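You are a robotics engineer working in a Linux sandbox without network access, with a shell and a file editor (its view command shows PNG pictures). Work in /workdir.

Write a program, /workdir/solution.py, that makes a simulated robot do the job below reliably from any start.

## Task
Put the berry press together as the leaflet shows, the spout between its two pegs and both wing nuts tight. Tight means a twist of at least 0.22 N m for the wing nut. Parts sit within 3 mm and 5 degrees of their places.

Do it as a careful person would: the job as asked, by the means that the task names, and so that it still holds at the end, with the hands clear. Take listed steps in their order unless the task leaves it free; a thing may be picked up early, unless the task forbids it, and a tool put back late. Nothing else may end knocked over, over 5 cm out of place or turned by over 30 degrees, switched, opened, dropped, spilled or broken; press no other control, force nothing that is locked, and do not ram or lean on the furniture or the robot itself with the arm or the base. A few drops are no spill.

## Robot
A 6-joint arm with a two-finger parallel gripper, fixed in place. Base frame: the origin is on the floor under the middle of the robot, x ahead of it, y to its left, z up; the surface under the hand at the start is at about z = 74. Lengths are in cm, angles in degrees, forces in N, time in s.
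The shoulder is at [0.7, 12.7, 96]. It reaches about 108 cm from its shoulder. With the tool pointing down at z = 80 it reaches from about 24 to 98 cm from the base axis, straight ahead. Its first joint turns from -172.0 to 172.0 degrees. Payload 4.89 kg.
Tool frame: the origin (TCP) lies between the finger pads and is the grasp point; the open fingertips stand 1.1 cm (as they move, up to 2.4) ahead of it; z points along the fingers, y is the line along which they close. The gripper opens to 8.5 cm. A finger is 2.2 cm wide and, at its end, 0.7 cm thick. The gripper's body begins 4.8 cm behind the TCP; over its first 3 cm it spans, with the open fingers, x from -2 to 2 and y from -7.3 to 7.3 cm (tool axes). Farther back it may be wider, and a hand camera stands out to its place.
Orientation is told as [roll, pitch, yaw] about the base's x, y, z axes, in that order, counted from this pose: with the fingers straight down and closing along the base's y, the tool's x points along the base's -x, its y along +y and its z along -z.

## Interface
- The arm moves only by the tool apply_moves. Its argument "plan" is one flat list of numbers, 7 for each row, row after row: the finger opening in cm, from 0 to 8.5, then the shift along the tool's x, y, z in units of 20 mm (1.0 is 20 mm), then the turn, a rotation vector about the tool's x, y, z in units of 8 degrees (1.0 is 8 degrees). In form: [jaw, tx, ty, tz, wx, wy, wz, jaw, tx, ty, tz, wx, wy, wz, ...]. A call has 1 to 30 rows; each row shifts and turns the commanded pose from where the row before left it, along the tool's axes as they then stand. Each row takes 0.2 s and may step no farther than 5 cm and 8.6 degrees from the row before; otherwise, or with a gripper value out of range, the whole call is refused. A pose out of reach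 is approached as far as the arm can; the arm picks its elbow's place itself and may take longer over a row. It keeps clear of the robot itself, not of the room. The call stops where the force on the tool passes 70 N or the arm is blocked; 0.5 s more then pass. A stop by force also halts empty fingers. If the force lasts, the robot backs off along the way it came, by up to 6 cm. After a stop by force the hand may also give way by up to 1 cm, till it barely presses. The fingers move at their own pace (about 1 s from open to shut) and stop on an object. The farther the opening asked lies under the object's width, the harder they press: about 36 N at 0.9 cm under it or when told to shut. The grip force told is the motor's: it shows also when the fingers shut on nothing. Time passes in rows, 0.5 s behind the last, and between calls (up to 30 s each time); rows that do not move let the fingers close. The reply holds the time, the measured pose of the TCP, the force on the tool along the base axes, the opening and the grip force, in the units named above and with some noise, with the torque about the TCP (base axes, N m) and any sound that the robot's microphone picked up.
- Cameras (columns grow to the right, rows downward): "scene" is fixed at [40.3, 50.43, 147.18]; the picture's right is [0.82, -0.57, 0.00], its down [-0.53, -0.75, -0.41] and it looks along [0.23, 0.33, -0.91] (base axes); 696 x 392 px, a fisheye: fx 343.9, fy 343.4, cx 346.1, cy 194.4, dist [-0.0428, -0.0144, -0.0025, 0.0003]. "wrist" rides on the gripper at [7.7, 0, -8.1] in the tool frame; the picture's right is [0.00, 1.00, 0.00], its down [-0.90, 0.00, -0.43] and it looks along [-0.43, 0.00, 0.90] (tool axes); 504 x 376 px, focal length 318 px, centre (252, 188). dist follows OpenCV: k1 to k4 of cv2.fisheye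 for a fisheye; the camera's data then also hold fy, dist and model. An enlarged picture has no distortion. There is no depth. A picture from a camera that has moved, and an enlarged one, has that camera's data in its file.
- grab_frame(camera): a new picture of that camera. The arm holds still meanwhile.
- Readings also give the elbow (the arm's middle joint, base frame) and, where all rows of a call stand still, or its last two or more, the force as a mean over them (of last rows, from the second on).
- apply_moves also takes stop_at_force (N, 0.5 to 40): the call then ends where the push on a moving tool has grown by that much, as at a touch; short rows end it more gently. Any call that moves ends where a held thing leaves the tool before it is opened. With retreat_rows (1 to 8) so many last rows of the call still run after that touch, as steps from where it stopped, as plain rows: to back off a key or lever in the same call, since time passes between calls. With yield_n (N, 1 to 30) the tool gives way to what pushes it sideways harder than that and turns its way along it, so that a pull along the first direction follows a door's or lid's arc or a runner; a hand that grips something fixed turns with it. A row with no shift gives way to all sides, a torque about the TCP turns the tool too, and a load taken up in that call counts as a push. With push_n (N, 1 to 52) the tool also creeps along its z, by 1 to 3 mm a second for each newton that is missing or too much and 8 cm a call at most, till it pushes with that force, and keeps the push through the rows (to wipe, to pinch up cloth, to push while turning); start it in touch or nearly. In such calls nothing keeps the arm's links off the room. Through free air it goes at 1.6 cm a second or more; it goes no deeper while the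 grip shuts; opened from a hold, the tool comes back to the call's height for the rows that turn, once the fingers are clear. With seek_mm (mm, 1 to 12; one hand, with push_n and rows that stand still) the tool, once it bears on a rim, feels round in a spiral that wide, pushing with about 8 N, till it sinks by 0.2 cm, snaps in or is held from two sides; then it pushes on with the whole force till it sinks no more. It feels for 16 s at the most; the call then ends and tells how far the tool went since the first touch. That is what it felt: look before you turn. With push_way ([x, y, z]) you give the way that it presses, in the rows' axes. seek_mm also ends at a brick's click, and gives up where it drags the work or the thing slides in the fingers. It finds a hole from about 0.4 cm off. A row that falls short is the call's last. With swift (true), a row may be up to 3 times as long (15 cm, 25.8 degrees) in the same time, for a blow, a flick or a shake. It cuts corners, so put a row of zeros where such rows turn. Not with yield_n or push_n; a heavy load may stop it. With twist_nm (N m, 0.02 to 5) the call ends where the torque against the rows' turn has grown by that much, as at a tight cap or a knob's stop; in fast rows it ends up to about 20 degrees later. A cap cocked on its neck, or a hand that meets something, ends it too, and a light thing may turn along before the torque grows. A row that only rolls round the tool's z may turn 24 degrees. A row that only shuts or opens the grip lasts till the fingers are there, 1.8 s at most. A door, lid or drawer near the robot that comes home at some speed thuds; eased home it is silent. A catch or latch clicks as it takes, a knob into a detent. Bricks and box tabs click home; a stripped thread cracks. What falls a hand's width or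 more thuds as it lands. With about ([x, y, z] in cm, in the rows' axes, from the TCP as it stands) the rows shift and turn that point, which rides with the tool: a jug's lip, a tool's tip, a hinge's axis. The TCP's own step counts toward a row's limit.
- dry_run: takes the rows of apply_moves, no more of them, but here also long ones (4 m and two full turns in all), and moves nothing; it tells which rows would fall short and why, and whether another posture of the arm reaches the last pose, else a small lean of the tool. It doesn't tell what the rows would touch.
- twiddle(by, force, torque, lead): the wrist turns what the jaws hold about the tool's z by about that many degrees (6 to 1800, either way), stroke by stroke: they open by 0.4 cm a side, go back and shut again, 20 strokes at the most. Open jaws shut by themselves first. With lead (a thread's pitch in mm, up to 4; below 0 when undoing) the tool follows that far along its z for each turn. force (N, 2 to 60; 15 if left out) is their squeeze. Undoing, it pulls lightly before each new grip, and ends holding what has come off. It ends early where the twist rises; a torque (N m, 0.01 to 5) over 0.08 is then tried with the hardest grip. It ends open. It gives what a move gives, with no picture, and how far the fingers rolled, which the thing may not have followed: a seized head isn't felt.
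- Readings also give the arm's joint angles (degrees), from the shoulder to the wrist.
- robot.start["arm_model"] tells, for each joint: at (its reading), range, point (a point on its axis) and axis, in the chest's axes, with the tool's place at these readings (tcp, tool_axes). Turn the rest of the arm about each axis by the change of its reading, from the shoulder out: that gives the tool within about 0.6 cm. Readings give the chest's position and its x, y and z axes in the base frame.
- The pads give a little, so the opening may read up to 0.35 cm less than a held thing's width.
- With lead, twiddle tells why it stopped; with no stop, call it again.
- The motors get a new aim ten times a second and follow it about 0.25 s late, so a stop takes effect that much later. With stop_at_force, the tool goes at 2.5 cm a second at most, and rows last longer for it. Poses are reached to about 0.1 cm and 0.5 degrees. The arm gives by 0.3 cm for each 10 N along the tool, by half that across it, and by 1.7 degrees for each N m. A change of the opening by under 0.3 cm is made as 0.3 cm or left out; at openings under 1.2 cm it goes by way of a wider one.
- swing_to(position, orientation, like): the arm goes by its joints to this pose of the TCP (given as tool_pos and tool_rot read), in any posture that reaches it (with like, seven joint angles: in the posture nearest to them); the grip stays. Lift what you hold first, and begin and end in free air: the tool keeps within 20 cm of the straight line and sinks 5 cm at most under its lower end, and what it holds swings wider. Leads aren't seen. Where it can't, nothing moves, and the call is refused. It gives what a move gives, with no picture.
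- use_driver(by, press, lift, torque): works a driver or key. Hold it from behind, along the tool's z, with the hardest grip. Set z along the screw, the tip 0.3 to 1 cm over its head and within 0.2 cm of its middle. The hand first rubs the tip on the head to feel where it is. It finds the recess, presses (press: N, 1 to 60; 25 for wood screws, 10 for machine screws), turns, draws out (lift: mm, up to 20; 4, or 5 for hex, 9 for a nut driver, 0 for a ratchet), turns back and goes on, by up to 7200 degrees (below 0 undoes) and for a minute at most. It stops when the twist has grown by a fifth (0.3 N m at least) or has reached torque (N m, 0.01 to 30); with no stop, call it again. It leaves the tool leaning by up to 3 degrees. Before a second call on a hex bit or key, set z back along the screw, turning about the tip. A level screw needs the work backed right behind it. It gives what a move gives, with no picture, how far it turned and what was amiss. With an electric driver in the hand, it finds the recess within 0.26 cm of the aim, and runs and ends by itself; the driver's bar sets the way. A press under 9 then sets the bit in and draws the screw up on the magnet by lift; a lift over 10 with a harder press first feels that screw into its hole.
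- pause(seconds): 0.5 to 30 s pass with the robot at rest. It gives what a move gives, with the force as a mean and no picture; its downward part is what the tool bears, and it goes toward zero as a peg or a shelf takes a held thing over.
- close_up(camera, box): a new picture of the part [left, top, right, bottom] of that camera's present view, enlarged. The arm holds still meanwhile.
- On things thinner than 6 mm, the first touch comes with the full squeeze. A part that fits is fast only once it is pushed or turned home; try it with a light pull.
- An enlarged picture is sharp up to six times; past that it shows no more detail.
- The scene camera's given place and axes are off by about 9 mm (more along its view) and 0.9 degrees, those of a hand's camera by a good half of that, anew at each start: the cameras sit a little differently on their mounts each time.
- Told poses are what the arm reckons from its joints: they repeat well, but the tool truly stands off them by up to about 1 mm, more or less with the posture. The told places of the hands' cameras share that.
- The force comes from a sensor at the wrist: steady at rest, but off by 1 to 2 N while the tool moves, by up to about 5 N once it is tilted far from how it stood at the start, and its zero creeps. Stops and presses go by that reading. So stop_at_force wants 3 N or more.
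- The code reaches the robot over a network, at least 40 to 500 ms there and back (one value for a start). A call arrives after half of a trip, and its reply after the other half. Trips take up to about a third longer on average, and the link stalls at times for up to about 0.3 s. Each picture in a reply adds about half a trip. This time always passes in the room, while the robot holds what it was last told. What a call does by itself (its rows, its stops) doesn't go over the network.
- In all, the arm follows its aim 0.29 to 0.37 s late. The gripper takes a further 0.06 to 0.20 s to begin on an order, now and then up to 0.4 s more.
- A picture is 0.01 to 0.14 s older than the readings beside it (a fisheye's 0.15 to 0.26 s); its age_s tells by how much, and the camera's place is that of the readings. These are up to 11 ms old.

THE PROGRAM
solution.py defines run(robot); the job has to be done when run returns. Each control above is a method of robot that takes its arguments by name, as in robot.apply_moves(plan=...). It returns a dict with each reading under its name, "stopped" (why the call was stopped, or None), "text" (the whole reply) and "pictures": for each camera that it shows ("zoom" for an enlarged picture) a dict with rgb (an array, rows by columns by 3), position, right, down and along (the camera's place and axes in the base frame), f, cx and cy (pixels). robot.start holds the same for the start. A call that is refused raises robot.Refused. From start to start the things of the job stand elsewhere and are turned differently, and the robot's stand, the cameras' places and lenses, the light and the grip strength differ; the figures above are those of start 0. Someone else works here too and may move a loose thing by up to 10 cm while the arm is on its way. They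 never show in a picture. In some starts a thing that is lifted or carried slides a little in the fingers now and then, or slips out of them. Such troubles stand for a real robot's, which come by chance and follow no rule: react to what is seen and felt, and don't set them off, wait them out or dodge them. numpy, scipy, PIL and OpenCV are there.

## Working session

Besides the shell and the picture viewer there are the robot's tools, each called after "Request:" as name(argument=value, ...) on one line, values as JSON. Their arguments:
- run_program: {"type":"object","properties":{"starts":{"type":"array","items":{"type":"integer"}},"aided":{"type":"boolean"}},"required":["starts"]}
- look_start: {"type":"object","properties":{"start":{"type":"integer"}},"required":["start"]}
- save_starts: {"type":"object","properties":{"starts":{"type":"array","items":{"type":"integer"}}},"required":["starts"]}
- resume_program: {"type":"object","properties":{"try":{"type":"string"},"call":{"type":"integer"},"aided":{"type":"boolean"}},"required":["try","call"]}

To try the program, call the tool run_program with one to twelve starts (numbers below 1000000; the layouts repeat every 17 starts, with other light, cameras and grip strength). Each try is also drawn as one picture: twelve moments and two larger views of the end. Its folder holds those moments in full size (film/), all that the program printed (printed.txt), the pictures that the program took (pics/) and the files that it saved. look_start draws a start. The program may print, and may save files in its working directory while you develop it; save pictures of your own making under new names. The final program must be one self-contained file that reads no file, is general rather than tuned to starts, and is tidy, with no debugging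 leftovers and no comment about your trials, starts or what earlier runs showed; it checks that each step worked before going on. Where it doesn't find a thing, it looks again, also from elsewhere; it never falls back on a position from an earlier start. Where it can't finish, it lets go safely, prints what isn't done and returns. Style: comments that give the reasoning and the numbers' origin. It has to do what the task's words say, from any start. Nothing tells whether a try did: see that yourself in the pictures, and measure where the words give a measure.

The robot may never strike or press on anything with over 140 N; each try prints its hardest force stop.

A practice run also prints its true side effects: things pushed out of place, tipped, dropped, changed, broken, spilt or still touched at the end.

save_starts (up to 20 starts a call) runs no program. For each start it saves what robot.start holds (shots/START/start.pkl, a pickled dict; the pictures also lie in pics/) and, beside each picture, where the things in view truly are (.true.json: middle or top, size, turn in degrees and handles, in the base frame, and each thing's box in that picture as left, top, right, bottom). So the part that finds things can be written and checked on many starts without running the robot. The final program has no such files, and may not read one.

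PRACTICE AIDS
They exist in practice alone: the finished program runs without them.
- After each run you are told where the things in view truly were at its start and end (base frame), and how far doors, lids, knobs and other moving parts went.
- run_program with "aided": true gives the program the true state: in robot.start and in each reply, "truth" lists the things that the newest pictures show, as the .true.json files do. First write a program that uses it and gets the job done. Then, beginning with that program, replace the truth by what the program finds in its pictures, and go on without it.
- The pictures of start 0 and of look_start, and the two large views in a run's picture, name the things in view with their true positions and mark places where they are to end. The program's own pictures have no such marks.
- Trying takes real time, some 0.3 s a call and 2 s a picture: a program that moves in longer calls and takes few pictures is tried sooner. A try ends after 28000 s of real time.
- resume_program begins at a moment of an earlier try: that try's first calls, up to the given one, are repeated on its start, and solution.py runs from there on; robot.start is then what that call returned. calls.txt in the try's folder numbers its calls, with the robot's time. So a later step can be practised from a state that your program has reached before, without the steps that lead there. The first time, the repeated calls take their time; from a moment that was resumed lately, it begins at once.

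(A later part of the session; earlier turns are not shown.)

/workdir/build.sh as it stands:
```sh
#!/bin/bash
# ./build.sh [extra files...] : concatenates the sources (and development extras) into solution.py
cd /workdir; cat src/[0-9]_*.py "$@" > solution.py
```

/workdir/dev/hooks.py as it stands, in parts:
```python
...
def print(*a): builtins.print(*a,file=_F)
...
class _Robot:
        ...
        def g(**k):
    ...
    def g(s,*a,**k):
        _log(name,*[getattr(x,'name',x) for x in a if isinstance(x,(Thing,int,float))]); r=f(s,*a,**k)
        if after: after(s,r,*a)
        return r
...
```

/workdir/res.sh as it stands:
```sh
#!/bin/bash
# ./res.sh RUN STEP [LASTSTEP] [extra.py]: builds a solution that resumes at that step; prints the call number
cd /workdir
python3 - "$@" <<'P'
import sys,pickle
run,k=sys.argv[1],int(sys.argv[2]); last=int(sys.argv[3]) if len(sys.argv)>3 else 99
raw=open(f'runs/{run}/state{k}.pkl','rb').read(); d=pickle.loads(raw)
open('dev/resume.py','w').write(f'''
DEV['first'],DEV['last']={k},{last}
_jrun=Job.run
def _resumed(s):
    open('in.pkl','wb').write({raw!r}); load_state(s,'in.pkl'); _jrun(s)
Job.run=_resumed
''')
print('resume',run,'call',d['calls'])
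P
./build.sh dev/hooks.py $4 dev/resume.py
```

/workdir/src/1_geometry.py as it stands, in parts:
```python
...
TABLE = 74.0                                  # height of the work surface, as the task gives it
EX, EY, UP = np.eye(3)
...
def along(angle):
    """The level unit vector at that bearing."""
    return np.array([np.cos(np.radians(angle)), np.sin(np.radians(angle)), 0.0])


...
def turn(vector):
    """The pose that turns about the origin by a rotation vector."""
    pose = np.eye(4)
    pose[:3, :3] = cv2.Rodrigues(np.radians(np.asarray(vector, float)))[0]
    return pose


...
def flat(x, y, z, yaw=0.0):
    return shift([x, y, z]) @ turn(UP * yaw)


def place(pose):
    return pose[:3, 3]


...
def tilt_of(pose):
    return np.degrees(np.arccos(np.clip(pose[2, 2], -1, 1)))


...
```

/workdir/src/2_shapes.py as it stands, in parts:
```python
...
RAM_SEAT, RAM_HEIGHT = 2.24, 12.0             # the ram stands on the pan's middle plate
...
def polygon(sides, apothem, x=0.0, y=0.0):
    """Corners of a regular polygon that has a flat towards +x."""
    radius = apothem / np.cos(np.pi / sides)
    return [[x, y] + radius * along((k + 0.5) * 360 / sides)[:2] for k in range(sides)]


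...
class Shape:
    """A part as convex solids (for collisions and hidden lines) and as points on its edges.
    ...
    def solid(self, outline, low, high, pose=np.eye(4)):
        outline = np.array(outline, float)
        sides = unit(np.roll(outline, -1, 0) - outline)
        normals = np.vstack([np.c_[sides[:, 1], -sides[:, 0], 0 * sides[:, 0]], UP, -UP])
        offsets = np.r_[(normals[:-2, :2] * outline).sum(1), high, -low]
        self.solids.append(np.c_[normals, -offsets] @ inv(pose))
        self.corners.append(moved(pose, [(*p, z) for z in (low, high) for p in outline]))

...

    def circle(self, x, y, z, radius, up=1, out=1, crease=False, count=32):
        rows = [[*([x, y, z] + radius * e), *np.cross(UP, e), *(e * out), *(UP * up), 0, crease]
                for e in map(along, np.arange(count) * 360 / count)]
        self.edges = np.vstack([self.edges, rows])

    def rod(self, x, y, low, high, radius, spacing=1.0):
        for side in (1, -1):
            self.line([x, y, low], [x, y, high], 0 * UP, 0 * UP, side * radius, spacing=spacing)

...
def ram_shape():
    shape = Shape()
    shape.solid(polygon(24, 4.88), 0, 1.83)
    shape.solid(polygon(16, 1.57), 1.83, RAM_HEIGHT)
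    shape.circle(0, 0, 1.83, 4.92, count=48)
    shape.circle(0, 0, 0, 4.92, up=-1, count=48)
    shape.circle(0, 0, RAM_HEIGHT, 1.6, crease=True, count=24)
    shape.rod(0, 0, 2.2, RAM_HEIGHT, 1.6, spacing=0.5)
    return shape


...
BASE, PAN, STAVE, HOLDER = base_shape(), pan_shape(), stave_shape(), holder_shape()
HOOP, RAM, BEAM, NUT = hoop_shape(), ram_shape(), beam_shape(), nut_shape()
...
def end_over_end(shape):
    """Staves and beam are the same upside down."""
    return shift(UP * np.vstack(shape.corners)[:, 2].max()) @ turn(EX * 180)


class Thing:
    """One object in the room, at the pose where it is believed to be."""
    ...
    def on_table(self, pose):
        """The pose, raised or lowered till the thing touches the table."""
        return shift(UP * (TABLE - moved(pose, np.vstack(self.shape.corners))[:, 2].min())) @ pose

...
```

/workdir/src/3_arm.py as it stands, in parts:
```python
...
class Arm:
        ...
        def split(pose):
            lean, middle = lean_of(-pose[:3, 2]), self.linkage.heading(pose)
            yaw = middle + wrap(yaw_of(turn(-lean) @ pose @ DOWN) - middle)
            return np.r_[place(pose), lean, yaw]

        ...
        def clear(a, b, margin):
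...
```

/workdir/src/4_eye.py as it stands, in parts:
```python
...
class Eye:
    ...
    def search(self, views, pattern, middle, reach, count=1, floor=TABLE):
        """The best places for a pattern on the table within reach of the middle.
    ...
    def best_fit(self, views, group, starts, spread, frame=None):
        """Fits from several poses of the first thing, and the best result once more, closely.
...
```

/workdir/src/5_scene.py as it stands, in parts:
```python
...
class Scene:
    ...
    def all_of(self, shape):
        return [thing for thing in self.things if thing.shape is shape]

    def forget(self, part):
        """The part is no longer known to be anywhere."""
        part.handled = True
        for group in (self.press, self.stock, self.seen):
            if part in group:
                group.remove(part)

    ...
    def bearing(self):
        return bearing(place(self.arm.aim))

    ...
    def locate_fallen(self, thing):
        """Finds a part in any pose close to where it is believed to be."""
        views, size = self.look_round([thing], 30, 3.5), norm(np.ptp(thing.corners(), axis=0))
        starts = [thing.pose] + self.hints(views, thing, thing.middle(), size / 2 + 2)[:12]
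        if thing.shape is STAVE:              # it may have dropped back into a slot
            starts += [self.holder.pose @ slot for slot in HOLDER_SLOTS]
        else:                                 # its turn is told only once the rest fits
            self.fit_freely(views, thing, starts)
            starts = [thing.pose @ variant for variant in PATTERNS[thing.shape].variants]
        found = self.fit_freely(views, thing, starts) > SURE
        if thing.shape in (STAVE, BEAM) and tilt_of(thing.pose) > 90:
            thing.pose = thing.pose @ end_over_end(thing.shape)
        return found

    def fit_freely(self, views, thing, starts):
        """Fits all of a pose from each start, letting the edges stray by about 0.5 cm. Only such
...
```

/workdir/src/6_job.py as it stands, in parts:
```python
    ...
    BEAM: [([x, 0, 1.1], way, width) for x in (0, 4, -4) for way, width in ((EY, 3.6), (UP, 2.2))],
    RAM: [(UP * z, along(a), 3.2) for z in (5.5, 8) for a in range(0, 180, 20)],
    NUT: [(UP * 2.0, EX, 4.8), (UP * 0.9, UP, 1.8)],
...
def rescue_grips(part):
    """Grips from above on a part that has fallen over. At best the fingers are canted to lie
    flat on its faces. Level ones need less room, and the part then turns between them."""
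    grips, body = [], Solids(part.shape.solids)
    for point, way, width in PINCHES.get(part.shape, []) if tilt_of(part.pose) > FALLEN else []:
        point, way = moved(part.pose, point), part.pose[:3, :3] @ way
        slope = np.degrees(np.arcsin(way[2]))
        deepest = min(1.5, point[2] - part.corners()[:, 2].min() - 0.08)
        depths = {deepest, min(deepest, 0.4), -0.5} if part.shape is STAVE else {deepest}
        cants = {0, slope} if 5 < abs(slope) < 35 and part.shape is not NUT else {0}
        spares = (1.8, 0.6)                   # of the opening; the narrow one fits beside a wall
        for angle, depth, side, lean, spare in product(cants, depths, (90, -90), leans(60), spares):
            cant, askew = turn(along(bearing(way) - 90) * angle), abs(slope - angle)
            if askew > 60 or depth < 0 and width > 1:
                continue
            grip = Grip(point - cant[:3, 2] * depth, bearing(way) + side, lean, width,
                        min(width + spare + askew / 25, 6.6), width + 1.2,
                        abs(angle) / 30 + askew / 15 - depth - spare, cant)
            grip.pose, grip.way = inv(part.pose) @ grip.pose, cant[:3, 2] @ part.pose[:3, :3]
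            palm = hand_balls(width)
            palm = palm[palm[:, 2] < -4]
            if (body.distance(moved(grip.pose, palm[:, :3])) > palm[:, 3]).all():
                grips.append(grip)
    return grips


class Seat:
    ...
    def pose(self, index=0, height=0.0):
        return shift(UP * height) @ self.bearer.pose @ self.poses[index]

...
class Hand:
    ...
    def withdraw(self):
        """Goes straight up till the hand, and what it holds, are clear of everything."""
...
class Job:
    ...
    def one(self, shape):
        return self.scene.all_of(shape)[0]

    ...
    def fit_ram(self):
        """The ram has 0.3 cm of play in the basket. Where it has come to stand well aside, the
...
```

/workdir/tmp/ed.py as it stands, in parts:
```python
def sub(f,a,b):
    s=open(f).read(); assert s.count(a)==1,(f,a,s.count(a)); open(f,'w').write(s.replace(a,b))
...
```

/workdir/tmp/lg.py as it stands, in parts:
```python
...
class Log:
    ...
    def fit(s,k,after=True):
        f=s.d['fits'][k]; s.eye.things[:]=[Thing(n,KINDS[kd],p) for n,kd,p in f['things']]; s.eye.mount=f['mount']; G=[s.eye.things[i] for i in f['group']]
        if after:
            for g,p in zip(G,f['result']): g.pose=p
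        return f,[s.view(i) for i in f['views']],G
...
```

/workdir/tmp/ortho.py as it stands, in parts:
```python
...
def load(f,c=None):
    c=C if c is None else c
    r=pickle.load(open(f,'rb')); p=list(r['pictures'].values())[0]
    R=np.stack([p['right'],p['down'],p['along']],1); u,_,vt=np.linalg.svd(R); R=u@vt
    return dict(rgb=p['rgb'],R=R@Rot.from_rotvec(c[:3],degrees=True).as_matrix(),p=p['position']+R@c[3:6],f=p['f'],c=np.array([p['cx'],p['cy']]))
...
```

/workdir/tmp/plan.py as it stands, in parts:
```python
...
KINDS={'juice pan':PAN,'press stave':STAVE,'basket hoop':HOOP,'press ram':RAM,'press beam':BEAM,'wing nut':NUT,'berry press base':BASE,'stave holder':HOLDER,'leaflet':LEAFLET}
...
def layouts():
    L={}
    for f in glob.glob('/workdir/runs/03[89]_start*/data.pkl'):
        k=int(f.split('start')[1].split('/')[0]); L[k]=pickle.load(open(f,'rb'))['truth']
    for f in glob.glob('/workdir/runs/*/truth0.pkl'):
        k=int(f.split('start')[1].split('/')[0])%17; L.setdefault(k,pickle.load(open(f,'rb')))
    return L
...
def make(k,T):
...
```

```bash
cd /workdir && cat tmp/lg.py; grep -n "def " src/4_eye.py; sed -n 725,738p runs/083_start122/dev.txt | cut -c1-200
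```

```text
import sys,time,glob,pickle,cv2,numpy as np
np.set_printoptions(suppress=True,precision=2,linewidth=170)
exec(''.join(open(f).read() for f in sorted(glob.glob('/workdir/src/[0-9]_*.py'))))
KINDS={'juice pan':PAN,'press stave':STAVE,'basket hoop':HOOP,'press ram':RAM,'press beam':BEAM,'wing nut':NUT,'berry press base':BASE,'stave holder':HOLDER,'leaflet':LEAFLET}
def mont(ims,n,name='/workdir/tmp/m.png',s=1):
    ims=[cv2.resize(i,(int(504*s),int(376*s)),interpolation=cv2.INTER_AREA if s<1 else cv2.INTER_CUBIC) for i in ims]
    while len(ims)%n: ims.append(ims[0]*0)
    cv2.imwrite(name,np.vstack([np.hstack(ims[k:k+n]) for k in range(0,len(ims),n)])[:,:,::-1])
class Log:
    def __init__(s,run):
        s.d=pickle.load(open(glob.glob(f'/workdir/runs/{run}/log.pkl')[0],'rb')); r=type('R',(),{})(); r.start=s.d['start']; s.arm=Arm(r,[]); s.eye=Eye(s.arm)
    def view(s,k):
        e=s.d['views'][k]; v=View(dict(e['pic'],rgb=cv2.imdecode(e['pic']['rgb'],1)),e['tool'],e['gap']); v.truth=e['truth']; return v
    def fit(s,k,after=True):
        f=s.d['fits'][k]; s.eye.things[:]=[Thing(n,KINDS[kd],p) for n,kd,p in f['things']]; s.eye.mount=f['mount']; G=[s.eye.things[i] for i in f['group']]
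        if after:
            for g,p in zip(G,f['result']): g.pose=p
        return f,[s.view(i) for i in f['views']],G
    def draw(s,v,ths,sc=1):
        eye=s.eye; im=cv2.resize(np.uint8(v.image),None,fx=sc,fy=sc,interpolation=cv2.INTER_CUBIC)
        for th in ths:
            oth=[q for o in eye.things if o is not th for q in o.planes()]
            P,A,O,C,X=eye.edge_marks(v,th,oth,.12); g=(C*np.exp(-.5*(O/X/1.5)**2)).max(1) if len(P) else []
            for p,q in zip(v.project(P,eye.mount),g): cv2.circle(im,tuple(int(((t+.5)*sc-.5)*16) for t in p),20,(0,255,255) if q>.5 else (255,0,0),-1,cv2.LINE_AA,4)
        return im
if __name__=='__main__':
    # lg.py run ncols scale f12 v30 ...
    L=Log(sys.argv[1]); I=[]; sc=float(sys.argv[3])
    for a in sys.argv[4:]:
        if a[0]=='v': I.append(np.uint8(L.view(int(a[1:])).image))
        else: f,V,G=L.fit(int(a[1:])); I+=[L.draw(v,G,max(sc,1)) for v in V]
    mont(I,int(sys.argv[2]),s=sc)
5:def ramp(values, low, high):
9:def lookup(image, pixels, outside=0.0):
18:    def __init__(self, picture, tool, opening):
29:    def project(self, points, mount):
33:    def colour(self, name):
57:    def cover(self, things, mount):
70:    def __init__(self, view, thing, things, mount):
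86:    def votes(self, clouds, slack):
99:    def __init__(self, arm):
105:    def snap(self):
109:    def zoom(self, points, margin=1.0):
123:    def view_of(self, reply, name):
128:    def search(self, views, pattern, middle, reach, count=1, floor=TABLE):
164:    def search_freely(self, views, thing, middle, reach):
189:        def rate(axes, centres, slack):
217:    def showing(self, views, thing):
232:    def edge_marks(self, view, thing, others, reach):
276:    def fit(self, views, group, spread, frame=None, mount_spread=(0,) * 6):
311:    def best_fit(self, views, group, starts, spread, frame=None):
324:    def best_change(self, slopes, offsets, clear, exact, total, window, widely):
327:        def match(changes, width):
350:def filling(shape, random, count=70):
376:    def __init__(self, yaws, variants, *layers):
382:def turns(period=360, step=360):
386:def ring(*radii):
390:def patch(half_x, half_y, x=0.0, y=0.0):
395:def border(half_x, half_y):
[1038 2076s v264]   fit446 ram 0.69 by [-0.03  0.02 -0.06] [ 1.3  1.6 -0.1] err(0.09,0.05,-0.08 w-0.0 t107.1/107)
[1038 2076s v264]   fit447 ram 0.69 by [ 0.04 -0.27  0.28] [5.  1.7 1. ] err(0.09,0.04,-0.07 w-0.0 t107.1/107)
[1038 2076s v264]   fit448 ram 0.44 by [0.24 0.2  0.28] [-5.2  2.8  0.5] err(0.01,-0.03,0.41 w0.0 t104.0/107)
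[1038 2076s v264]   fit449 ram 0.48 by [0.2  0.   0.19] [1.3 6.2 0.7] err(0.26,-0.08,0.27 w-0.0 t104.4/107)
[1038 2076s v264]   fit450 ram 0.17 by [-0.12  0.17  0.06] [-1.1 -0.3  0.4] err(-4.90,-0.84,3.33 w0.0 t63.6/107)
[1038 2076s v264]   fit451 ram 0.09 by [-0.    0.01  0.02] [-0.   0.2  0. ] err(-5.46,-1.25,3.19 w0.0 t67.4/107)
[1038 2076s v264]   fit452 ram 0.06 by [ 0.01 -0.01 -0.01] [-0.  0. -0.] err(-5.17,-0.74,2.86 w-0.0 t72.4/107)
[1038 2076s v264]   fit453 ram 0.13 by [ 0.01  0.06 -0.03] [0.1 0.8 0.2] err(-4.86,-1.07,3.58 w0.0 t61.8/107)
[1038 2076s v264]   fit454 ram 0.07 by [ 0.    0.01 -0.02] [ 0.2 -0.2 -0. ] err(-0.36,-0.91,4.10 w0.0 t49.7/107)
[1038 2076s v264]   fit455 ram 0.07 by [-0.02  0.01  0.04] [ 0.1 -0.1  0.1] err(-1.06,-0.24,3.16 w0.0 t66.4/107)
[1038 2076s v264]   fit456 ram 0.07 by [-0.01  0.01  0.01] [-0.2 -0.1 -0. ] err(0.19,-1.00,4.13 w0.0 t47.3/107)
[1038 2076s v264]   fit457 ram 0.14 by [ 0.1  -0.25 -0.11] [-1.1 -1.5  1. ] err(-4.73,-2.30,3.33 w0.0 t60.0/107)
[1038 2076s v264]   fit458 ram 0.68 by [ 0.16 -0.08  0.11] [0.3 0.6 0.6] err(0.11,0.07,-0.04 w-0.0 t107.8/107)
[1038 2076s v264]   fallen? True [38.8 93.5 79.2] err(0.11,0.07,0.11 w-0.0 t107.8/107)
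```

```bash
cd /workdir && sed -n 228,348p src/4_eye.py; grep -l "fallen? True.* t10[0-9]\.[0-9]/10[0-9]" runs/*/dev.txt; python3 - <<'E'
import pickle
for t in pickle.load(open('/workdir/runs/083_start122/truth0.pkl','rb')):
    if 'ram' in t['name']: print(t)
E
```

```text
        return min(shares)

    # ----- exact poses, by edges

    def edge_marks(self, view, thing, others, reach):
        """Looks across each edge point of the thing that is in sight, for steps in the picture.

        Gives the points, the directions looked along, and for each point the distances (cm)
        and the clearness (0 to 1) of the four best steps, and how exact such a distance is.
        """
        eye, edges = place(view.told @ self.mount), thing.shape.edges
        sharp = moved(thing.pose, edges[:, :3])
        way, face1, face2 = (edges[:, k:k + 3] @ thing.pose[:3, :3].T for k in (3, 6, 9))
        sight, faces = unit(eye - sharp), face1 + face2
        across = unit(np.cross(way, sight))
        across[(across * faces).sum(1) < 0] *= -1
        front1, front2, rod = (face1 * sight).sum(1), (face2 * sight).sum(1), norm(faces) < 0.1
        crease = (edges[:, 13] > 0) & (front1 > 0) & (front2 > 0)
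        points = sharp + edges[:, 12:13] * (np.where(crease[:, None], unit(faces), across) - faces)
        shown = rod | crease | (front1 * front2 < 0)
        pixels = view.project(points, self.mount)
        shown &= ((pixels > 5) & (pixels < view.size - 6)).all(1)
        shown &= np.abs((way * sight).sum(1)) < 0.98
        shown &= ~Solids(thing.planes()).hide(np.where(rod[:, None], points, sharp), eye, 0.03)
        shown &= ~Solids(others + view.fingers.planes()).hide(points + 0.3 * sight, eye, -0.05)
        points, across, way, pixels = points[shown], across[shown], way[shown], pixels[shown]
        if len(points) == 0:
            return points, across, np.zeros((0, 4)), np.zeros((0, 4)), np.zeros((0, 1))

        tangent = unit(view.project(points + 0.01 * way, self.mount) - pixels)
        normal = tangent[:, ::-1] * [-1, 1]
        scale = ((view.project(points + 0.01 * across, self.mount) - pixels) * normal).sum(1) * 100
        steps = np.arange(-(n := int(2 * reach * np.median(np.abs(scale))) + 8), n + 1) / 2
        lines = pixels[:, None] + steps[:, None] * normal[:, None]
        profile = np.mean([lookup(view.image, lines + k * tangent[:, None], (np.nan,) * 3)
                           for k in (-2, -1, 0, 1, 2)], 0)
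        slope = np.nan_to_num(norm(gaussian_filter1d(profile, 1.6, axis=1, order=1)))
        peaks = np.where(slope >= maximum_filter1d(slope, 5, axis=1), slope, 0)
        peaks[:, [0, 1, -2, -1]] = 0
        rows, best = np.arange(len(points))[:, None], np.argsort(-peaks, 1)[:, :4]
        best = np.clip(best, 1, len(steps) - 2)
        left, top, right = (slope[rows, best + k] for k in (-1, 0, 1))
        offsets = steps[best] + 0.25 * (left - right) / np.minimum(left - 2 * top + right, -1e-6)
        contrast = peaks[rows, best] / (np.nan_to_num(profile.mean(2))[rows, best] + 40)
        scale = scale[:, None]
        return (points, across, offsets / scale, ramp(contrast, 0.008, 0.04),
                np.hypot(0.03, 0.45 / scale))

    def fit(self, views, group, spread, frame=None, mount_spread=(0,) * 6):
        """Moves a group of things as one till their edges lie on those in the views.

        spread tells how far off the pose may be, in shifts along and turns about the axes of
        frame (level ones at the first thing's foot if left out); with mount_spread the camera's
        mount is fitted too. Gives the share of the edges in sight that were found.
        """
        frame = shift(place(group[0].pose)) if frame is None else frame
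        spread = np.r_[spread, mount_spread] * np.tile(np.repeat([1, np.pi / 180], 3), 2)
        others = [[solid for other in self.things if other is not thing for solid in other.planes()]
                  for thing in group]
        local = moved(inv(frame), group[0].points())
        levers = np.sqrt(norm(local)[:, None] ** 2 - local ** 2).max(0)
        reach = max(spread[:3]) + max(levers * spread[3:6])
        reach += max(spread[6:9]) + 40 * max(spread[9:])     # the camera is about 40 cm away
        total = np.zeros(12)                  # in units of the spread
        for stage, window in enumerate((reach, min(reach, 0.25), 0.12)):
            found = []
            for view, (thing, hiding) in product(views, zip(group, others)):
                points, across, *marks = self.edge_marks(view, thing, hiding, window)
                camera = view.told @ self.mount
                slopes = [sign * v @ axes[:3, :3] for sign, axes in ((1, frame), (-1, camera))
                          for v in (across, np.cross(points - place(axes), across))]
                found.append([np.hstack(slopes) * spread, *marks])
            found = [np.vstack(column) for column in zip(*found)]
            if len(found[0]) < 12:
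                return UNSEEN
            change, agree = self.best_change(*found, total, window, stage == 0)
            total += change
            change = change * spread
            step = frame @ shift(change[:3]) @ turn(np.degrees(change[3:6])) @ inv(frame)
            carry(group, step @ group[0].pose)
            self.mount = self.mount @ shift(change[6:9]) @ turn(np.degrees(change[9:]))
        return agree.mean()

    def best_fit(self, views, group, starts, spread, frame=None):
        """Fits from several poses of the first thing, and the best result once more, closely.

        A highlight beside an edge can pass for it, so staying near the first pose gets a bonus.
        """
        carry(group, starts[0])
        results = [(self.fit(views, group, np.array(spread) / 3, frame) + 0.05, group[0].pose)]
        for start in starts:
            carry(group, start)
            results.append((self.fit(views, group, spread, frame), group[0].pose))
        carry(group, max(results, key=lambda result: result[0])[1])
        return self.fit(views, group, np.array(spread) / 3, frame)

    def best_change(self, slopes, offsets, clear, exact, total, window, widely):
        """The change that puts most points on a clear step: the best of many guesses, each
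        improved by least squares with ever less patience for points that lie off."""
        def match(changes, width):
            misses = offsets - (changes @ slopes.T)[..., None]
            return misses, clear * np.exp(-0.5 * (misses / width) ** 2)

        guesses = np.zeros((1, 12))
        if widely:
            tried = self.random.uniform(-1, 1, (2000, 12))
            scores = np.concatenate([match(part, np.hypot(window / 8, exact))[1].max(2).sum(1)
                                     for part in np.split(tried, 20)])
            guesses = np.vstack([guesses, tried[np.argsort(-scores)[:11]]])
        for slack in window / 4 * 0.65 ** np.arange(10):
            width = np.hypot(slack, exact)
            misses, weights = match(guesses, width)
            nearest = weights.argmax(2)[..., None]
            misses, weights = (np.take_along_axis(v, nearest, 2)[..., 0] for v in (misses, weights))
            weighted = slopes.T * weights[:, None] / (3 * width.T) ** 2   # neighbours err alike
            pull = weighted @ misses[..., None] - 4 * (total + guesses)[..., None]
            guesses = guesses + np.linalg.solve(weighted @ slopes + 4 * np.eye(12), pull)[..., 0]
        agree = match(guesses, 1.5 * exact)[1].max(2)
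        best = agree.sum(1).argmax()
        return guesses[best], agree[best]

runs/069_start12/dev.txt
runs/070_start1/dev.txt
runs/074_start12/dev.txt
runs/083_start122/dev.txt
{'name': 'press ram', 'centre': [36.1, 88.3, 80.0], 'size': [9.9, 9.9, 12.0], 'yaw': 48.0, 'tilt': 0, 'foot_top_z': [74.0, 86.0]}
```

```bash
cd /workdir/tmp && cat > rm.py <<'E'
from lg import *
import re
cases=[]
for run in ['069_start12','070_start1','074_start12','083_start122']+[r.split('/')[-2] for r in sorted(glob.glob('/workdir/runs/083_start*/dev.txt'))[:8]]:
    txt=open(f'/workdir/runs/{run}/dev.txt').read().split('\n'); ks=[]; up=[]
    for i,l in enumerate(txt):
        if 'fallen?' in l and re.search(r'err\(-?0\.\d+,-?0\.\d+,-?0\.\d+ w\S+ t10\d\.\d/10\d',l) and ' ram ' in txt[i-1]: ks.append(int(re.search(r'fit(\d+)',txt[i-1]).group(1)))
        m=re.search(r'fit(\d+) ram .* t\d\.\d/0',l)
        if m: up.append(int(m.group(1)))
    L=Log(run)
    for k in ks[:3]: cases.append(('lying',L,k))
    for k in up[:4]: cases.append(('up',L,k))
def model(r0,r1,rad,h,crease):
    s=Shape()
    s.circle(0,0,h,r1,count=48,crease=crease); s.circle(0,0,0,r0,up=-1,count=48,crease=crease); s.edges[:,12]=rad
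    s.circle(0, 0, RAM_HEIGHT, 1.6, crease=True, count=24); s.rod(0, 0, 2.2, RAM_HEIGHT, 1.6, spacing=0.5)
    RAM.edges=s.edges
for p in [(4.92,4.92,0,1.83,0),(4.95,4.95,.1,1.83,0),(4.95,4.95,.2,1.9,0),(4.95,4.95,.3,2.0,0),(4.95,4.95,.4,2.0,0),(4.8,4.92,0,1.83,0),(4.7,4.92,0,1.83,0)]:
    model(*p); out={'lying':[],'up':[]}
    for kind,L,k in cases:
        f,V,G=L.fit(k); out[kind].append(L.eye.best_fit(V,G,[G[0].pose],f['spread'],f['frame']))
    print(p,np.array(out['lying']),round(np.mean(out['up']),3),round(min(out['up']),2),flush=True)
E
python3 rm.py
```

```text
(4.92, 4.92, 0, 1.83, 0) [0.65 0.73 0.69 0.7  0.68 0.68 0.78 0.66 0.65 0.66] 0.767 0.63
(4.95, 4.95, 0.1, 1.83, 0) [0.67 0.75 0.74 0.75 0.71 0.73 0.82 0.71 0.66 0.67] 0.765 0.63
(4.95, 4.95, 0.2, 1.9, 0) [0.75 0.8  0.8  0.8  0.76 0.79 0.79 0.77 0.74 0.77] 0.782 0.65
(4.95, 4.95, 0.3, 2.0, 0) [0.8  0.85 0.84 0.83 0.79 0.82 0.72 0.81 0.8  0.81] 0.781 0.64
(4.95, 4.95, 0.4, 2.0, 0) [0.88 0.9  0.9  0.88 0.84 0.87 0.77 0.91 0.91 0.91] 0.819 0.68
(4.8, 4.92, 0, 1.83, 0) [0.8  0.83 0.83 0.83 0.79 0.82 0.84 0.81 0.79 0.81] 0.782 0.63
(4.7, 4.92, 0, 1.83, 0) [0.86 0.89 0.89 0.86 0.84 0.87 0.87 0.89 0.88 0.89] 0.782 0.63
```

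```bash
cd /workdir/tmp && sed -i 's/^for p in .*/for p in [(r,r,q,h,0) for r in (4.93,4.97) for q in (.4,.5,.6) for h in (1.9,2.0,2.1)]:/' rm.py && timeout 560 python3 rm.py
```

```text
(4.93, 4.93, 0.4, 1.9, 0) [0.83 0.87 0.88 0.83 0.81 0.83 0.87 0.9  0.89 0.9 ] 0.819 0.61
(4.93, 4.93, 0.4, 2.0, 0) [0.87 0.89 0.9  0.87 0.83 0.86 0.78 0.92 0.92 0.92] 0.824 0.71
(4.93, 4.93, 0.4, 2.1, 0) [0.84 0.88 0.88 0.86 0.82 0.85 0.71 0.87 0.86 0.88] 0.801 0.69
(4.93, 4.93, 0.5, 1.9, 0) [0.73 0.74 0.8  0.71 0.71 0.73 0.85 0.8  0.79 0.8 ] 0.786 0.63
(4.93, 4.93, 0.5, 2.0, 0) [0.79 0.84 0.86 0.8  0.78 0.8  0.81 0.86 0.86 0.86] 0.816 0.64
(4.93, 4.93, 0.5, 2.1, 0) [0.84 0.87 0.89 0.85 0.81 0.84 0.71 0.9  0.89 0.9 ] 0.817 0.65
(4.93, 4.93, 0.6, 1.9, 0) [0.64 0.69 0.68 0.61 0.66 0.67 0.82 0.7  0.7  0.7 ] 0.747 0.62
(4.93, 4.93, 0.6, 2.0, 0) [0.7  0.72 0.73 0.68 0.68 0.7  0.82 0.76 0.75 0.76] 0.784 0.64
(4.93, 4.93, 0.6, 2.1, 0) [0.74 0.75 0.82 0.73 0.74 0.72 0.75 0.81 0.81 0.82] 0.81 0.65
(4.97, 4.97, 0.4, 1.9, 0) [0.88 0.89 0.89 0.87 0.83 0.86 0.86 0.92 0.92 0.92] 0.823 0.69
(4.97, 4.97, 0.4, 2.0, 0) [0.85 0.89 0.87 0.87 0.82 0.86 0.77 0.87 0.87 0.87] 0.788 0.63
(4.97, 4.97, 0.4, 2.1, 0) [0.78 0.85 0.83 0.83 0.78 0.81 0.71 0.8  0.79 0.79] 0.742 0.57
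(4.97, 4.97, 0.5, 1.9, 0) [0.82 0.85 0.86 0.82 0.79 0.8  0.86 0.89 0.88 0.88] 0.832 0.69
(4.97, 4.97, 0.5, 2.0, 0) [0.87 0.88 0.88 0.86 0.83 0.85 0.8  0.92 0.92 0.92] 0.821 0.67
(4.97, 4.97, 0.5, 2.1, 0) [0.86 0.89 0.89 0.87 0.83 0.86 0.71 0.89 0.89 0.89] 0.783 0.63
(4.97, 4.97, 0.6, 1.9, 0) [0.71 0.72 0.77 0.7  0.68 0.71 0.84 0.77 0.76 0.76] 0.818 0.68
(4.97, 4.97, 0.6, 2.0, 0) [0.78 0.76 0.83 0.73 0.75 0.75 0.82 0.85 0.84 0.84] 0.83 0.69
(4.97, 4.97, 0.6, 2.1, 0) [0.84 0.86 0.88 0.84 0.8  0.83 0.74 0.9  0.9  0.9 ] 0.817 0.67
```

```bash
cd /workdir/tmp && cat ed.py | head -30; cat > e84.py <<'E'
from ed import *
sub(H,'''    def circle(self, x, y, z, radius, up=1, out=1, crease=False, count=32):
        rows = [[*([x, y, z] + radius * e), *np.cross(UP, e), *(e * out), *(UP * up), 0, crease]
                for e in map(along, np.arange(count) * 360 / count)]''',
'''    def circle(self, x, y, z, radius, up=1, out=1, crease=False, count=32, rounding=0.0):
        rows = [[*([x, y, z] + radius * e), *np.cross(UP, e), *(e * out), *(UP * up), rounding,
                 crease] for e in map(along, np.arange(count) * 360 / count)]''')
sub(H,'''    shape.solid(polygon(24, 4.88), 0, 1.83)
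    shape.solid(polygon(16, 1.57), 1.83, RAM_HEIGHT)
    shape.circle(0, 0, 1.83, 4.92, count=48)
    shape.circle(0, 0, 0, 4.92, up=-1, count=48)
''','''    shape.solid(polygon(24, 4.88), 0, 1.9)
    shape.solid(polygon(16, 1.57), 1.9, RAM_HEIGHT)
    shape.circle(0, 0, 1.9, 4.96, count=48, rounding=0.4)
    shape.circle(0, 0, 0, 4.96, up=-1, count=48, rounding=0.4)
''')
sub(S,'''            thing.pose = thing.pose @ end_over_end(thing.shape)
        return found''','''            thing.pose = thing.pose @ end_over_end(thing.shape)
        if thing.shape is RAM:                # it is round, so its x may as well be the high side
            thing.pose = thing.pose @ turn(UP * bearing(thing.pose[2, :3]))
        return found''')
sub(J,'''    RAM: [(UP * z, along(a), 3.2) for z in (5.5, 8) for a in range(0, 180, 20)],''',
'''    RAM: [*((UP * z, along(a), 3.2) for z in (5.5, 8) for a in range(0, 180, 20)),
          ([4.0, 0, 0.95], UP, 1.9)],''')
E
python3 e84.py; cat > t122.py <<'E'
from plan import *
np.set_printoptions(precision=2)
L=layouts(); d=pickle.load(open('/workdir/runs/083_start122/state12.pkl','rb')); lg=pickle.load(open('/workdir/runs/083_start122/log.pkl','rb'))
T=pickle.load(open('/workdir/runs/083_start122/truth0.pkl','rb'))
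class F2(Fake):
    def __init__(s,k): s.start=lg['start']; s.P=None; s.gap=8.5; s.t=0; s.calls=0
import plan; plan.Fake=F2
job=make(122,T); sc=job.scene
sc.things[:]=[Thing(n,KINDS[k],p) for n,k,p in d['things']]; TT=sc.things
sc.press=[TT[i] for i in d['press']]; sc.stock=[]; sc.spots=d['spots']; sc.base,sc.holder=sc.all_of(BASE)+sc.all_of(HOLDER)
ram=job.one(RAM); P=lg['fits'][458]['result'][0]; ram.pose=ram.on_table(P@turn(UP*bearing(P[2,:3]))); print(ram.pose, job.arm.linkage.root)
tk=job.hand.take
def take(part,g):
    print('take',g.kind,round(g.cost,2),place(part.pose@g.pose),(part.pose@g.pose)[:3,2]); return tk(part,g)
job.hand.take=take
rl=job.hand.release
def release():
    print('release',place(ram.pose),tilt_of(ram.pose),'tool',job.arm.pose[:3,2]); rl()
    if tilt_of(ram.pose)<40: ram.pose=flat(*place(ram.pose)[:2],ram.pose[2,3] if tilt_of(ram.pose)<1 else TABLE,0)
job.hand.release=release
t=time.time(); job.fit_ram(); print(time.time()-t)
E
python3 t122.py
```

```text
def sub(f,a,b):
    s=open(f).read(); assert s.count(a)==1,(f,a,s.count(a)); open(f,'w').write(s.replace(a,b))
def cut(f,a,z,b):
    """replace from a up to (not including) z"""
    s=open(f).read(); assert s.count(a)==1,(f,a,s.count(a)); i=s.index(a); j=s.index(z,i) if z else len(s); open(f,'w').write(s[:i]+b+s[j:])
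G,H,A,E,S,J=('/workdir/src/'+n+'.py' for n in '1_geometry 2_shapes 3_arm 4_eye 5_scene 6_job'.split())
[[ 0.13  0.9   0.41 38.84]
 [ 0.28 -0.43  0.86 93.52]
 [ 0.95  0.   -0.31 79.23]
 [ 0.    0.    0.    1.  ]] [ 5.99  0.   96.01]Traceback (most recent call last):
  File "/workdir/tmp/t122.py", line 21, in <module>
    t=time.time(); job.fit_ram(); print(time.time()-t)
                   ~~~~~~~~~~~^^
  File "<string>", line 1948, in fit_ram
  File "<string>", line 1801, in install
  File "<string>", line 1778, in bring
  File "<string>", line 1731, in make_handy
plan.Setback: there is no way to hold the ram
```

```bash
cd /workdir/tmp && cat > e85.py <<'E'
from ed import *
sub(J,'''        spares = (1.8, 0.6) ''','''        if part.shape is RAM and width < 2:   # its disc can be tipped, for the sake of the reach
            cants |= {-slope, -1.7 * slope}
        spares = (1.8, 0.6) ''')
E
python3 e85.py; python3 t122.py
```

```text
[[ 0.13  0.9   0.41 38.84]
 [ 0.28 -0.43  0.86 93.52]
 [ 0.95  0.   -0.31 79.23]
 [ 0.    0.    0.    1.  ]] [ 5.99  0.   96.01]
take (1.9, 15, 0) 0.91 [39.56 95.01 83.55] [ 0.22  0.45 -0.86]
release [42.91 79.53 79.23] 107.78971196778778 tool [ 0.22  0.45 -0.86]
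take (1.9, 15, -15) -1.61 [43.57 81.58 83.88] [ 0.23 -0.11 -0.97]
release [52.69 73.31 79.23] 107.78971196778778 tool [ 0.26  0.02 -0.97]
take (1.9, 0, 45) -1.21 [51.72 75.43 83.73] [ 0.72 -0.16 -0.67]
release [51.06 75.54 76.44] 29.999999999999954 tool [ 0.9  -0.24 -0.35]
take (3.2, 3, 15) 0.5 [50.83 75.4  84.95] [ 0.22  0.13 -0.97]
release [62.19 43.09 78.91] 0.20553659330769541 tool [ 0.25 -0.06 -0.97]
5.971606492996216
```

```bash
cd /workdir && grep -n -A14 "STEP 12" runs/083_start122/dev.txt | cut -c1-200; cat > dev/lostram.py <<'E'
_ls=load_state
def load_state(job,path):
    _ls(job,path); n=job.scene.all_of(RAM)[0]; job.scene.forget(n); job.arm.aim=job.arm.pose; job.arm.jaw=0.0; job.scene.seen.clear(); job.hand.withdraw()
E
./res.sh 083_start122 12 12 dev/lostram.py; awk 'length>100' src/*.py
```

```text
372:[507 1001s v101] ==== STEP 12 fit_ram
373-[507 1001s v101] locate ram
374-[511 1009s v103]   fit182 ram 0.77 by [-0.42 -0.52  0.  ] [0. 0. 0.] err(0.07,-0.04,0.00 w0.0 t0.0/0)
375-[511 1009s v103] take ram
376-[515 1014s v104]   fit183 ram 0.81 by [-0.    0.02  0.  ] [0. 0. 0.] err(0.06,-0.02,0.00 w0.0 t0.0/0)
377-[525 1029s v104]   grip (3.2, 6, 15) cost 0.5 at [36.  88.1 88.9]
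378-[525 1029s v104] put 0
379-[525 1029s v104] aim_at 0
380-[527 1029s v104]    > heard: thud | stopped in row 9: the held thing left the tool [34.02, 83.27, 104.61] [0.8, -0.1, -0.9] 0.0 0.0
381-[528 1034s v104] SLIP ram [34.1 83.5 74. ] tool [34.02, 83.27, 104.61]
382-Setback: the ram slipped out of the fingers.
383-[528 1034s v104] recover
384-[530 1034s v104] AROUND [('ram', 41.2, 98.6, 77.3, -91.0, 107)]
385-[530 1034s v104] locate base
386-[540 1052s v107]   fit184 base 0.82 by [-0.01 -0.01  0.01] [-0. -0.  0.] err(0.02,-0.01,-0.03 w0.0 t0.0/0)
resume 083_start122 call 507
```

Request:
resume_program(try="083_start122", call=528, aided=true)

```text
start 122: the program ran to its end; ended at 1927 s after 487 calls; force stops 0; side effects: bp ram is still touched; picture: runs/084_start122/film.png
truly, at the start (base frame, cm): juice pan middle [89.5, 33.6, 75.4], turned -20.0 degrees; press stave middle [33.9, 63.0, 80.3], turned 19.0 degrees; press stave middle [35.5, 58.2, 80.3], turned 19.0 degrees; press stave middle [37.1, 53.5, 80.3], turned 19.0 degrees; press stave middle [38.7, 48.7, 80.3], turned 19.0 degrees; press stave middle [40.3, 65.1, 80.3], turned 19.0 degrees; press stave middle [41.9, 60.4, 80.3], turned 19.0 degrees; press stave middle [43.5, 55.7, 80.3], turned 19.0 degrees; press stave middle [45.1, 50.9, 80.3], turned 19.0 degrees; basket hoop middle [52.4, 76.5, 75.1], turned 159.0 degrees; press ram middle [36.1, 88.3, 80.0], turned 48.0 degrees; press beam middle [73.1, 11.9, 75.1], turned 84.0 degrees; wing nut middle [95.9, 2.3, 75.2], turned 45.0 degrees; wing nut middle [102.1, 13.1, 75.2], turned 167.0 degrees
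truly, at the end (base frame, cm): juice pan middle [60.9, 41.8, 78.0], turned -44.0 degrees; press stave middle [58.2, 39.1, 82.5], turned 136.0 degrees; press stave middle [56.5, 43.0, 82.5], turned 91.0 degrees; press stave middle [67.9, 43.1, 82.5], turned -89.0 degrees; press stave middle [58.1, 47.1, 82.5], turned -134.0 degrees; press stave middle [62.2, 37.4, 82.5], turned 1.0 degrees; press stave middle [62.1, 48.8, 82.5], turned -179.0 degrees; press stave middle [66.2, 47.2, 82.5], turned -44.0 degrees; press stave middle [66.2, 39.1, 82.5], turned -135.0 degrees; basket hoop middle [62.2, 43.2, 87.2], turned 91.0 degrees; press ram middle [51.5, 96.2, 83.8], turned 39.0 degrees; press beam middle [73.1, 11.9, 75.1], turned 84.0 degrees; wing nut middle [95.9, 2.3, 75.2], turned 45.0 degrees; wing nut middle [102.1, 13.1, 75.2], turned 167.0 degrees; stave holder middle [39.5, 56.9, 75.4], turned -71.0 degrees
```

```bash
cd /workdir && grep -v -E " fit[0-9]+ " runs/084_start122/dev.txt | cut -c1-230 | head -70
```

```text
[508 1034s v0] ==== STEP 12 fit_ram
[508 1034s v0] locate base
[518 1051s v3] locate ram
[527 1068s v6] locate_fallen ram
[536 1087s v9]   fallen? True [38.8 93.4 79.3] err(0.04,-0.09,0.15 w-0.0 t107.6/107)
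[536 1087s v9] make_handy ram
[536 1087s v9] take ram
[550 1116s v10] SLIP ram [38.7 93.3 83.2] tool [39.46, 94.7, 87.63]
Setback: the ram turned in the fingers.
[550 1116s v10] recover
[550 1116s v10] park
[550 1116s v10] put 0
[550 1116s v10] aim_at 0
[554 1119s v12]   load [1.0, -0.6, -2.6] 23.5 1.84
[559 1125s v12]    > stopped in row 7: FORCE [43.67, 80.95, 84.38] [1.3, -1.3, -0.7] 0.13 1.84
[560 1127s v12]    > stopped in row 3: FORCE [43.65, 80.99, 84.37] [1.4, -1.6, -0.4] 0.14 1.84
[560 1128s v12]   SHORT ram 0.75
[564 1132s v12] AROUND [('ram', 49.4, 93.2, 77.3, -88.0, 107)]
[564 1132s v12] locate base
[575 1154s v15] locate ram
[584 1170s v18] locate_fallen ram
[593 1188s v21]   fallen? False [36.8 60.6 74.3] err(-12.79,-32.27,3.00 w0.0 t3.7/107)
[593 1188s v21] locate_fallen ram
[602 1206s v24]   fallen? True [47.  88.  79.2] err(0.02,-0.01,0.12 w-0.0 t107.6/107)
[602 1206s v24] make_handy ram
[602 1206s v24] take ram
[614 1234s v25] SLIP ram [46.9 88.  83.2] tool [47.59, 89.55, 87.53]
Setback: the ram turned in the fingers.
[614 1234s v25] recover
[614 1234s v25] park
[614 1234s v25] put 0
[614 1234s v25] aim_at 0
[618 1237s v27]   load [1.6, -0.8, -2.7] 23.9 1.84
[623 1242s v27]    > stopped in row 9: FORCE [43.58, 81.09, 83.84] [1.4, -1.3, -2.0] 0.12 1.81
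[624 1245s v27]    > stopped in row 3: FORCE [43.61, 81.11, 83.84] [0.8, -1.8, -0.5] 0.11 1.81
[624 1246s v27]   SHORT ram 0.30
[628 1250s v27] AROUND [('ram', 49.9, 94.4, 77.3, -87.0, 107)]
[628 1250s v27] locate base
[638 1267s v30] locate ram
[647 1283s v33] locate_fallen ram
[656 1301s v36]   fallen? False [36.9 60.6 74.3] err(-13.27,-33.47,3.03 w0.0 t4.1/107)
[656 1301s v36] locate_fallen ram
[665 1320s v39]   fallen? True [47.5 89.2 79.3] err(0.01,-0.03,0.16 w0.0 t107.5/107)
[665 1320s v39] make_handy ram
[665 1320s v39] take ram
[677 1348s v40] SLIP ram [47.4 89.  83.2] tool [48.09, 90.54, 87.55]
Setback: the ram turned in the fingers.
[677 1348s v40] recover
[677 1348s v40] park
[677 1348s v40] put 0
[677 1348s v40] aim_at 0
[681 1351s v42]   load [1.3, -1.2, -2.2] 24.0 1.81
[683 1354s v42]    > stopped in row 8: FORCE [43.69, 81.07, 84.06] [0.9, -1.0, -1.4] 0.07 1.81
[684 1356s v42]    > stopped in row 4: FORCE [43.69, 81.07, 83.99] [0.3, -1.4, -0.5] 0.04 1.81
[684 1358s v42]   SHORT ram 0.42
[688 1361s v42] AROUND [('ram', 49.9, 94.3, 77.3, -87.0, 107)]
[688 1361s v42] locate base
[698 1378s v45] locate ram
[707 1394s v48] locate_fallen ram
[716 1412s v51]   fallen? False [36.8 60.6 74.3] err(-13.30,-33.37,3.00 w0.0 t3.6/107)
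[716 1412s v51] locate_fallen ram
[725 1430s v54]   fallen? True [47.5 89.1 79.3] err(-0.00,-0.06,0.15 w0.0 t107.6/107)
[725 1430s v54] make_handy ram
[725 1430s v54] take ram
[738 1459s v55] SLIP ram [47.5 88.9 83.3] tool [48.17, 90.4, 87.61]
Setback: the ram turned in the fingers.
[738 1459s v55] recover
[738 1459s v55] park
[738 1459s v55] put 0
[738 1459s v55] aim_at 0
```

View /workdir/runs/084_start122/film.png

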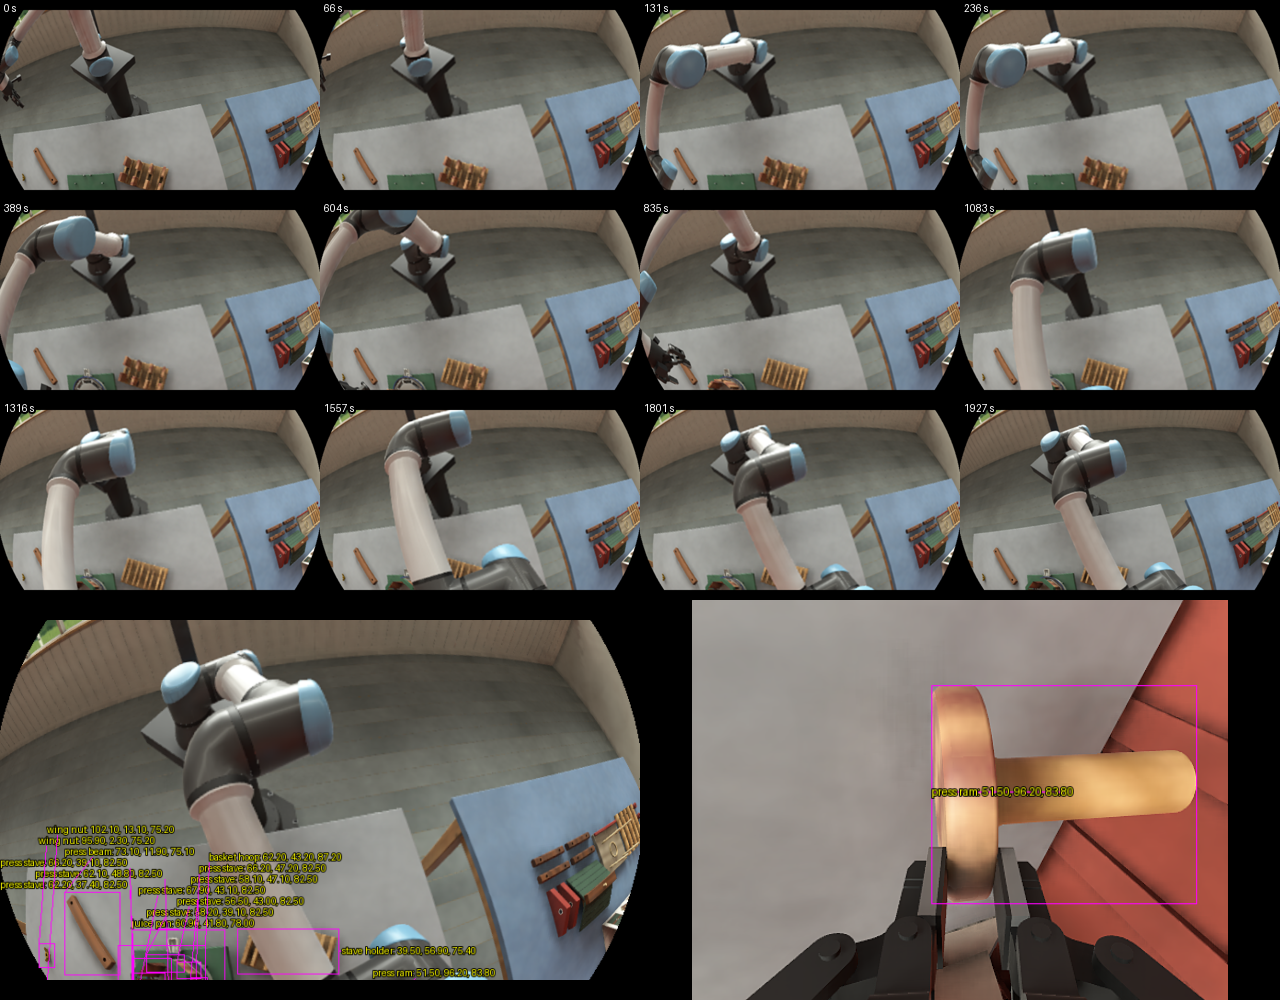

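```bash
cd /workdir && tail -5 runs/084_start122/dev.txt | cut -c1-200; for f in runs/0[78]*_start*/dev.txt; do grep -A22 "make_handy" $f | grep -E "make_handy|grip \(|Setback|SHORT" | sed -E 's/\[[^]]*\] *//; s/ at *$//' | awk -v f=${f:5:12} '/make_handy/{printf "\n%s ",f} {printf "%s | ",$0}'; done | grep -v 084_ | cut -c1-170 | tail -50
```

```text
[992 1926s v115] SLIP ram [47.1 88.1 83.3] tool [47.65, 89.79, 87.8]
Setback: the ram turned in the fingers.
Not done: put the ram in, put the beam on, run the wing nuts on, tighten the wing nuts, see that every part is in its place.
[992 1926s v115] TRUE hoop(-0.09,0.05,0.08 w1 t0) pan(-0.02,-0.06,0.01 w1 t0) s0(-0.06,-0.03,0.0 t0) s135(-0.00,0.13,0.0 t0) s180(0.05,0.10,0.0 t0) s225(0.03,0.10,0.0 t0) s270(-0.02,-0.02,0.0 t0) s315
cpu 128s

070_start1/d make_handy ram | Setback: there is no way to hold the ram. | 
070_start1/d make_handy ram | Setback: there is no way to hold the ram. | 
070_start1/d make_handy ram | Setback: there is no way to hold the ram. | 
070_start1/d make_handy ram | Setback: there is no way to hold the ram. | 
070_start1/d make_handy ram | Setback: there is no way to hold the ram. | 
070_start1/d make_handy ram | Setback: there is no way to hold the ram. | 
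070_start1/d make_handy ram | Setback: there is no way to hold the ram. | 
074_start12/ make_handy ram | grip (3.2, 0, 30) cost -2.2 at [ 66.1 -43.8  82. ] | 
074_start12/ make_handy wing nut | Setback: the arm stopped short (stopped in row 1: the held thing left the tool; the commanded pose is now the measured one). | 
075_start8/d make_handy wing nut | Setback: the fingers missed the wing nut. | 
075_start8/d make_handy wing nut | grip (4.8, -13, 0) cost -1.5 at [83.6  9.  80.2] | 
079_start49/ make_handy wing nut | grip (4.8, -3, 0) cost -1.5 at [76.3  1.5 80.2] | SHORT wing nut -0.01 | 
081_start111 make_handy pan | grip (2.12, 9, 0) cost 0.0 at [ 75.8 -59.   81.5] | SHORT pan 0.05 | 
082_start105 make_handy wing nut | grip (4.8, -16, 45) cost -0.6 at [66.9 -4.6 80.3] | Setback: the wing nut slipped out of the fingers. | 
082_start105 make_handy wing nut | grip (4.8, 2, 0) cost -1.5 at [65.8  1.4 80.2] | SHORT wing nut 0.99 | 
083_start122 make_handy ram | Setback: there is no way to hold the ram. | 
083_start122 make_handy ram | Setback: there is no way to hold the ram. | 
```

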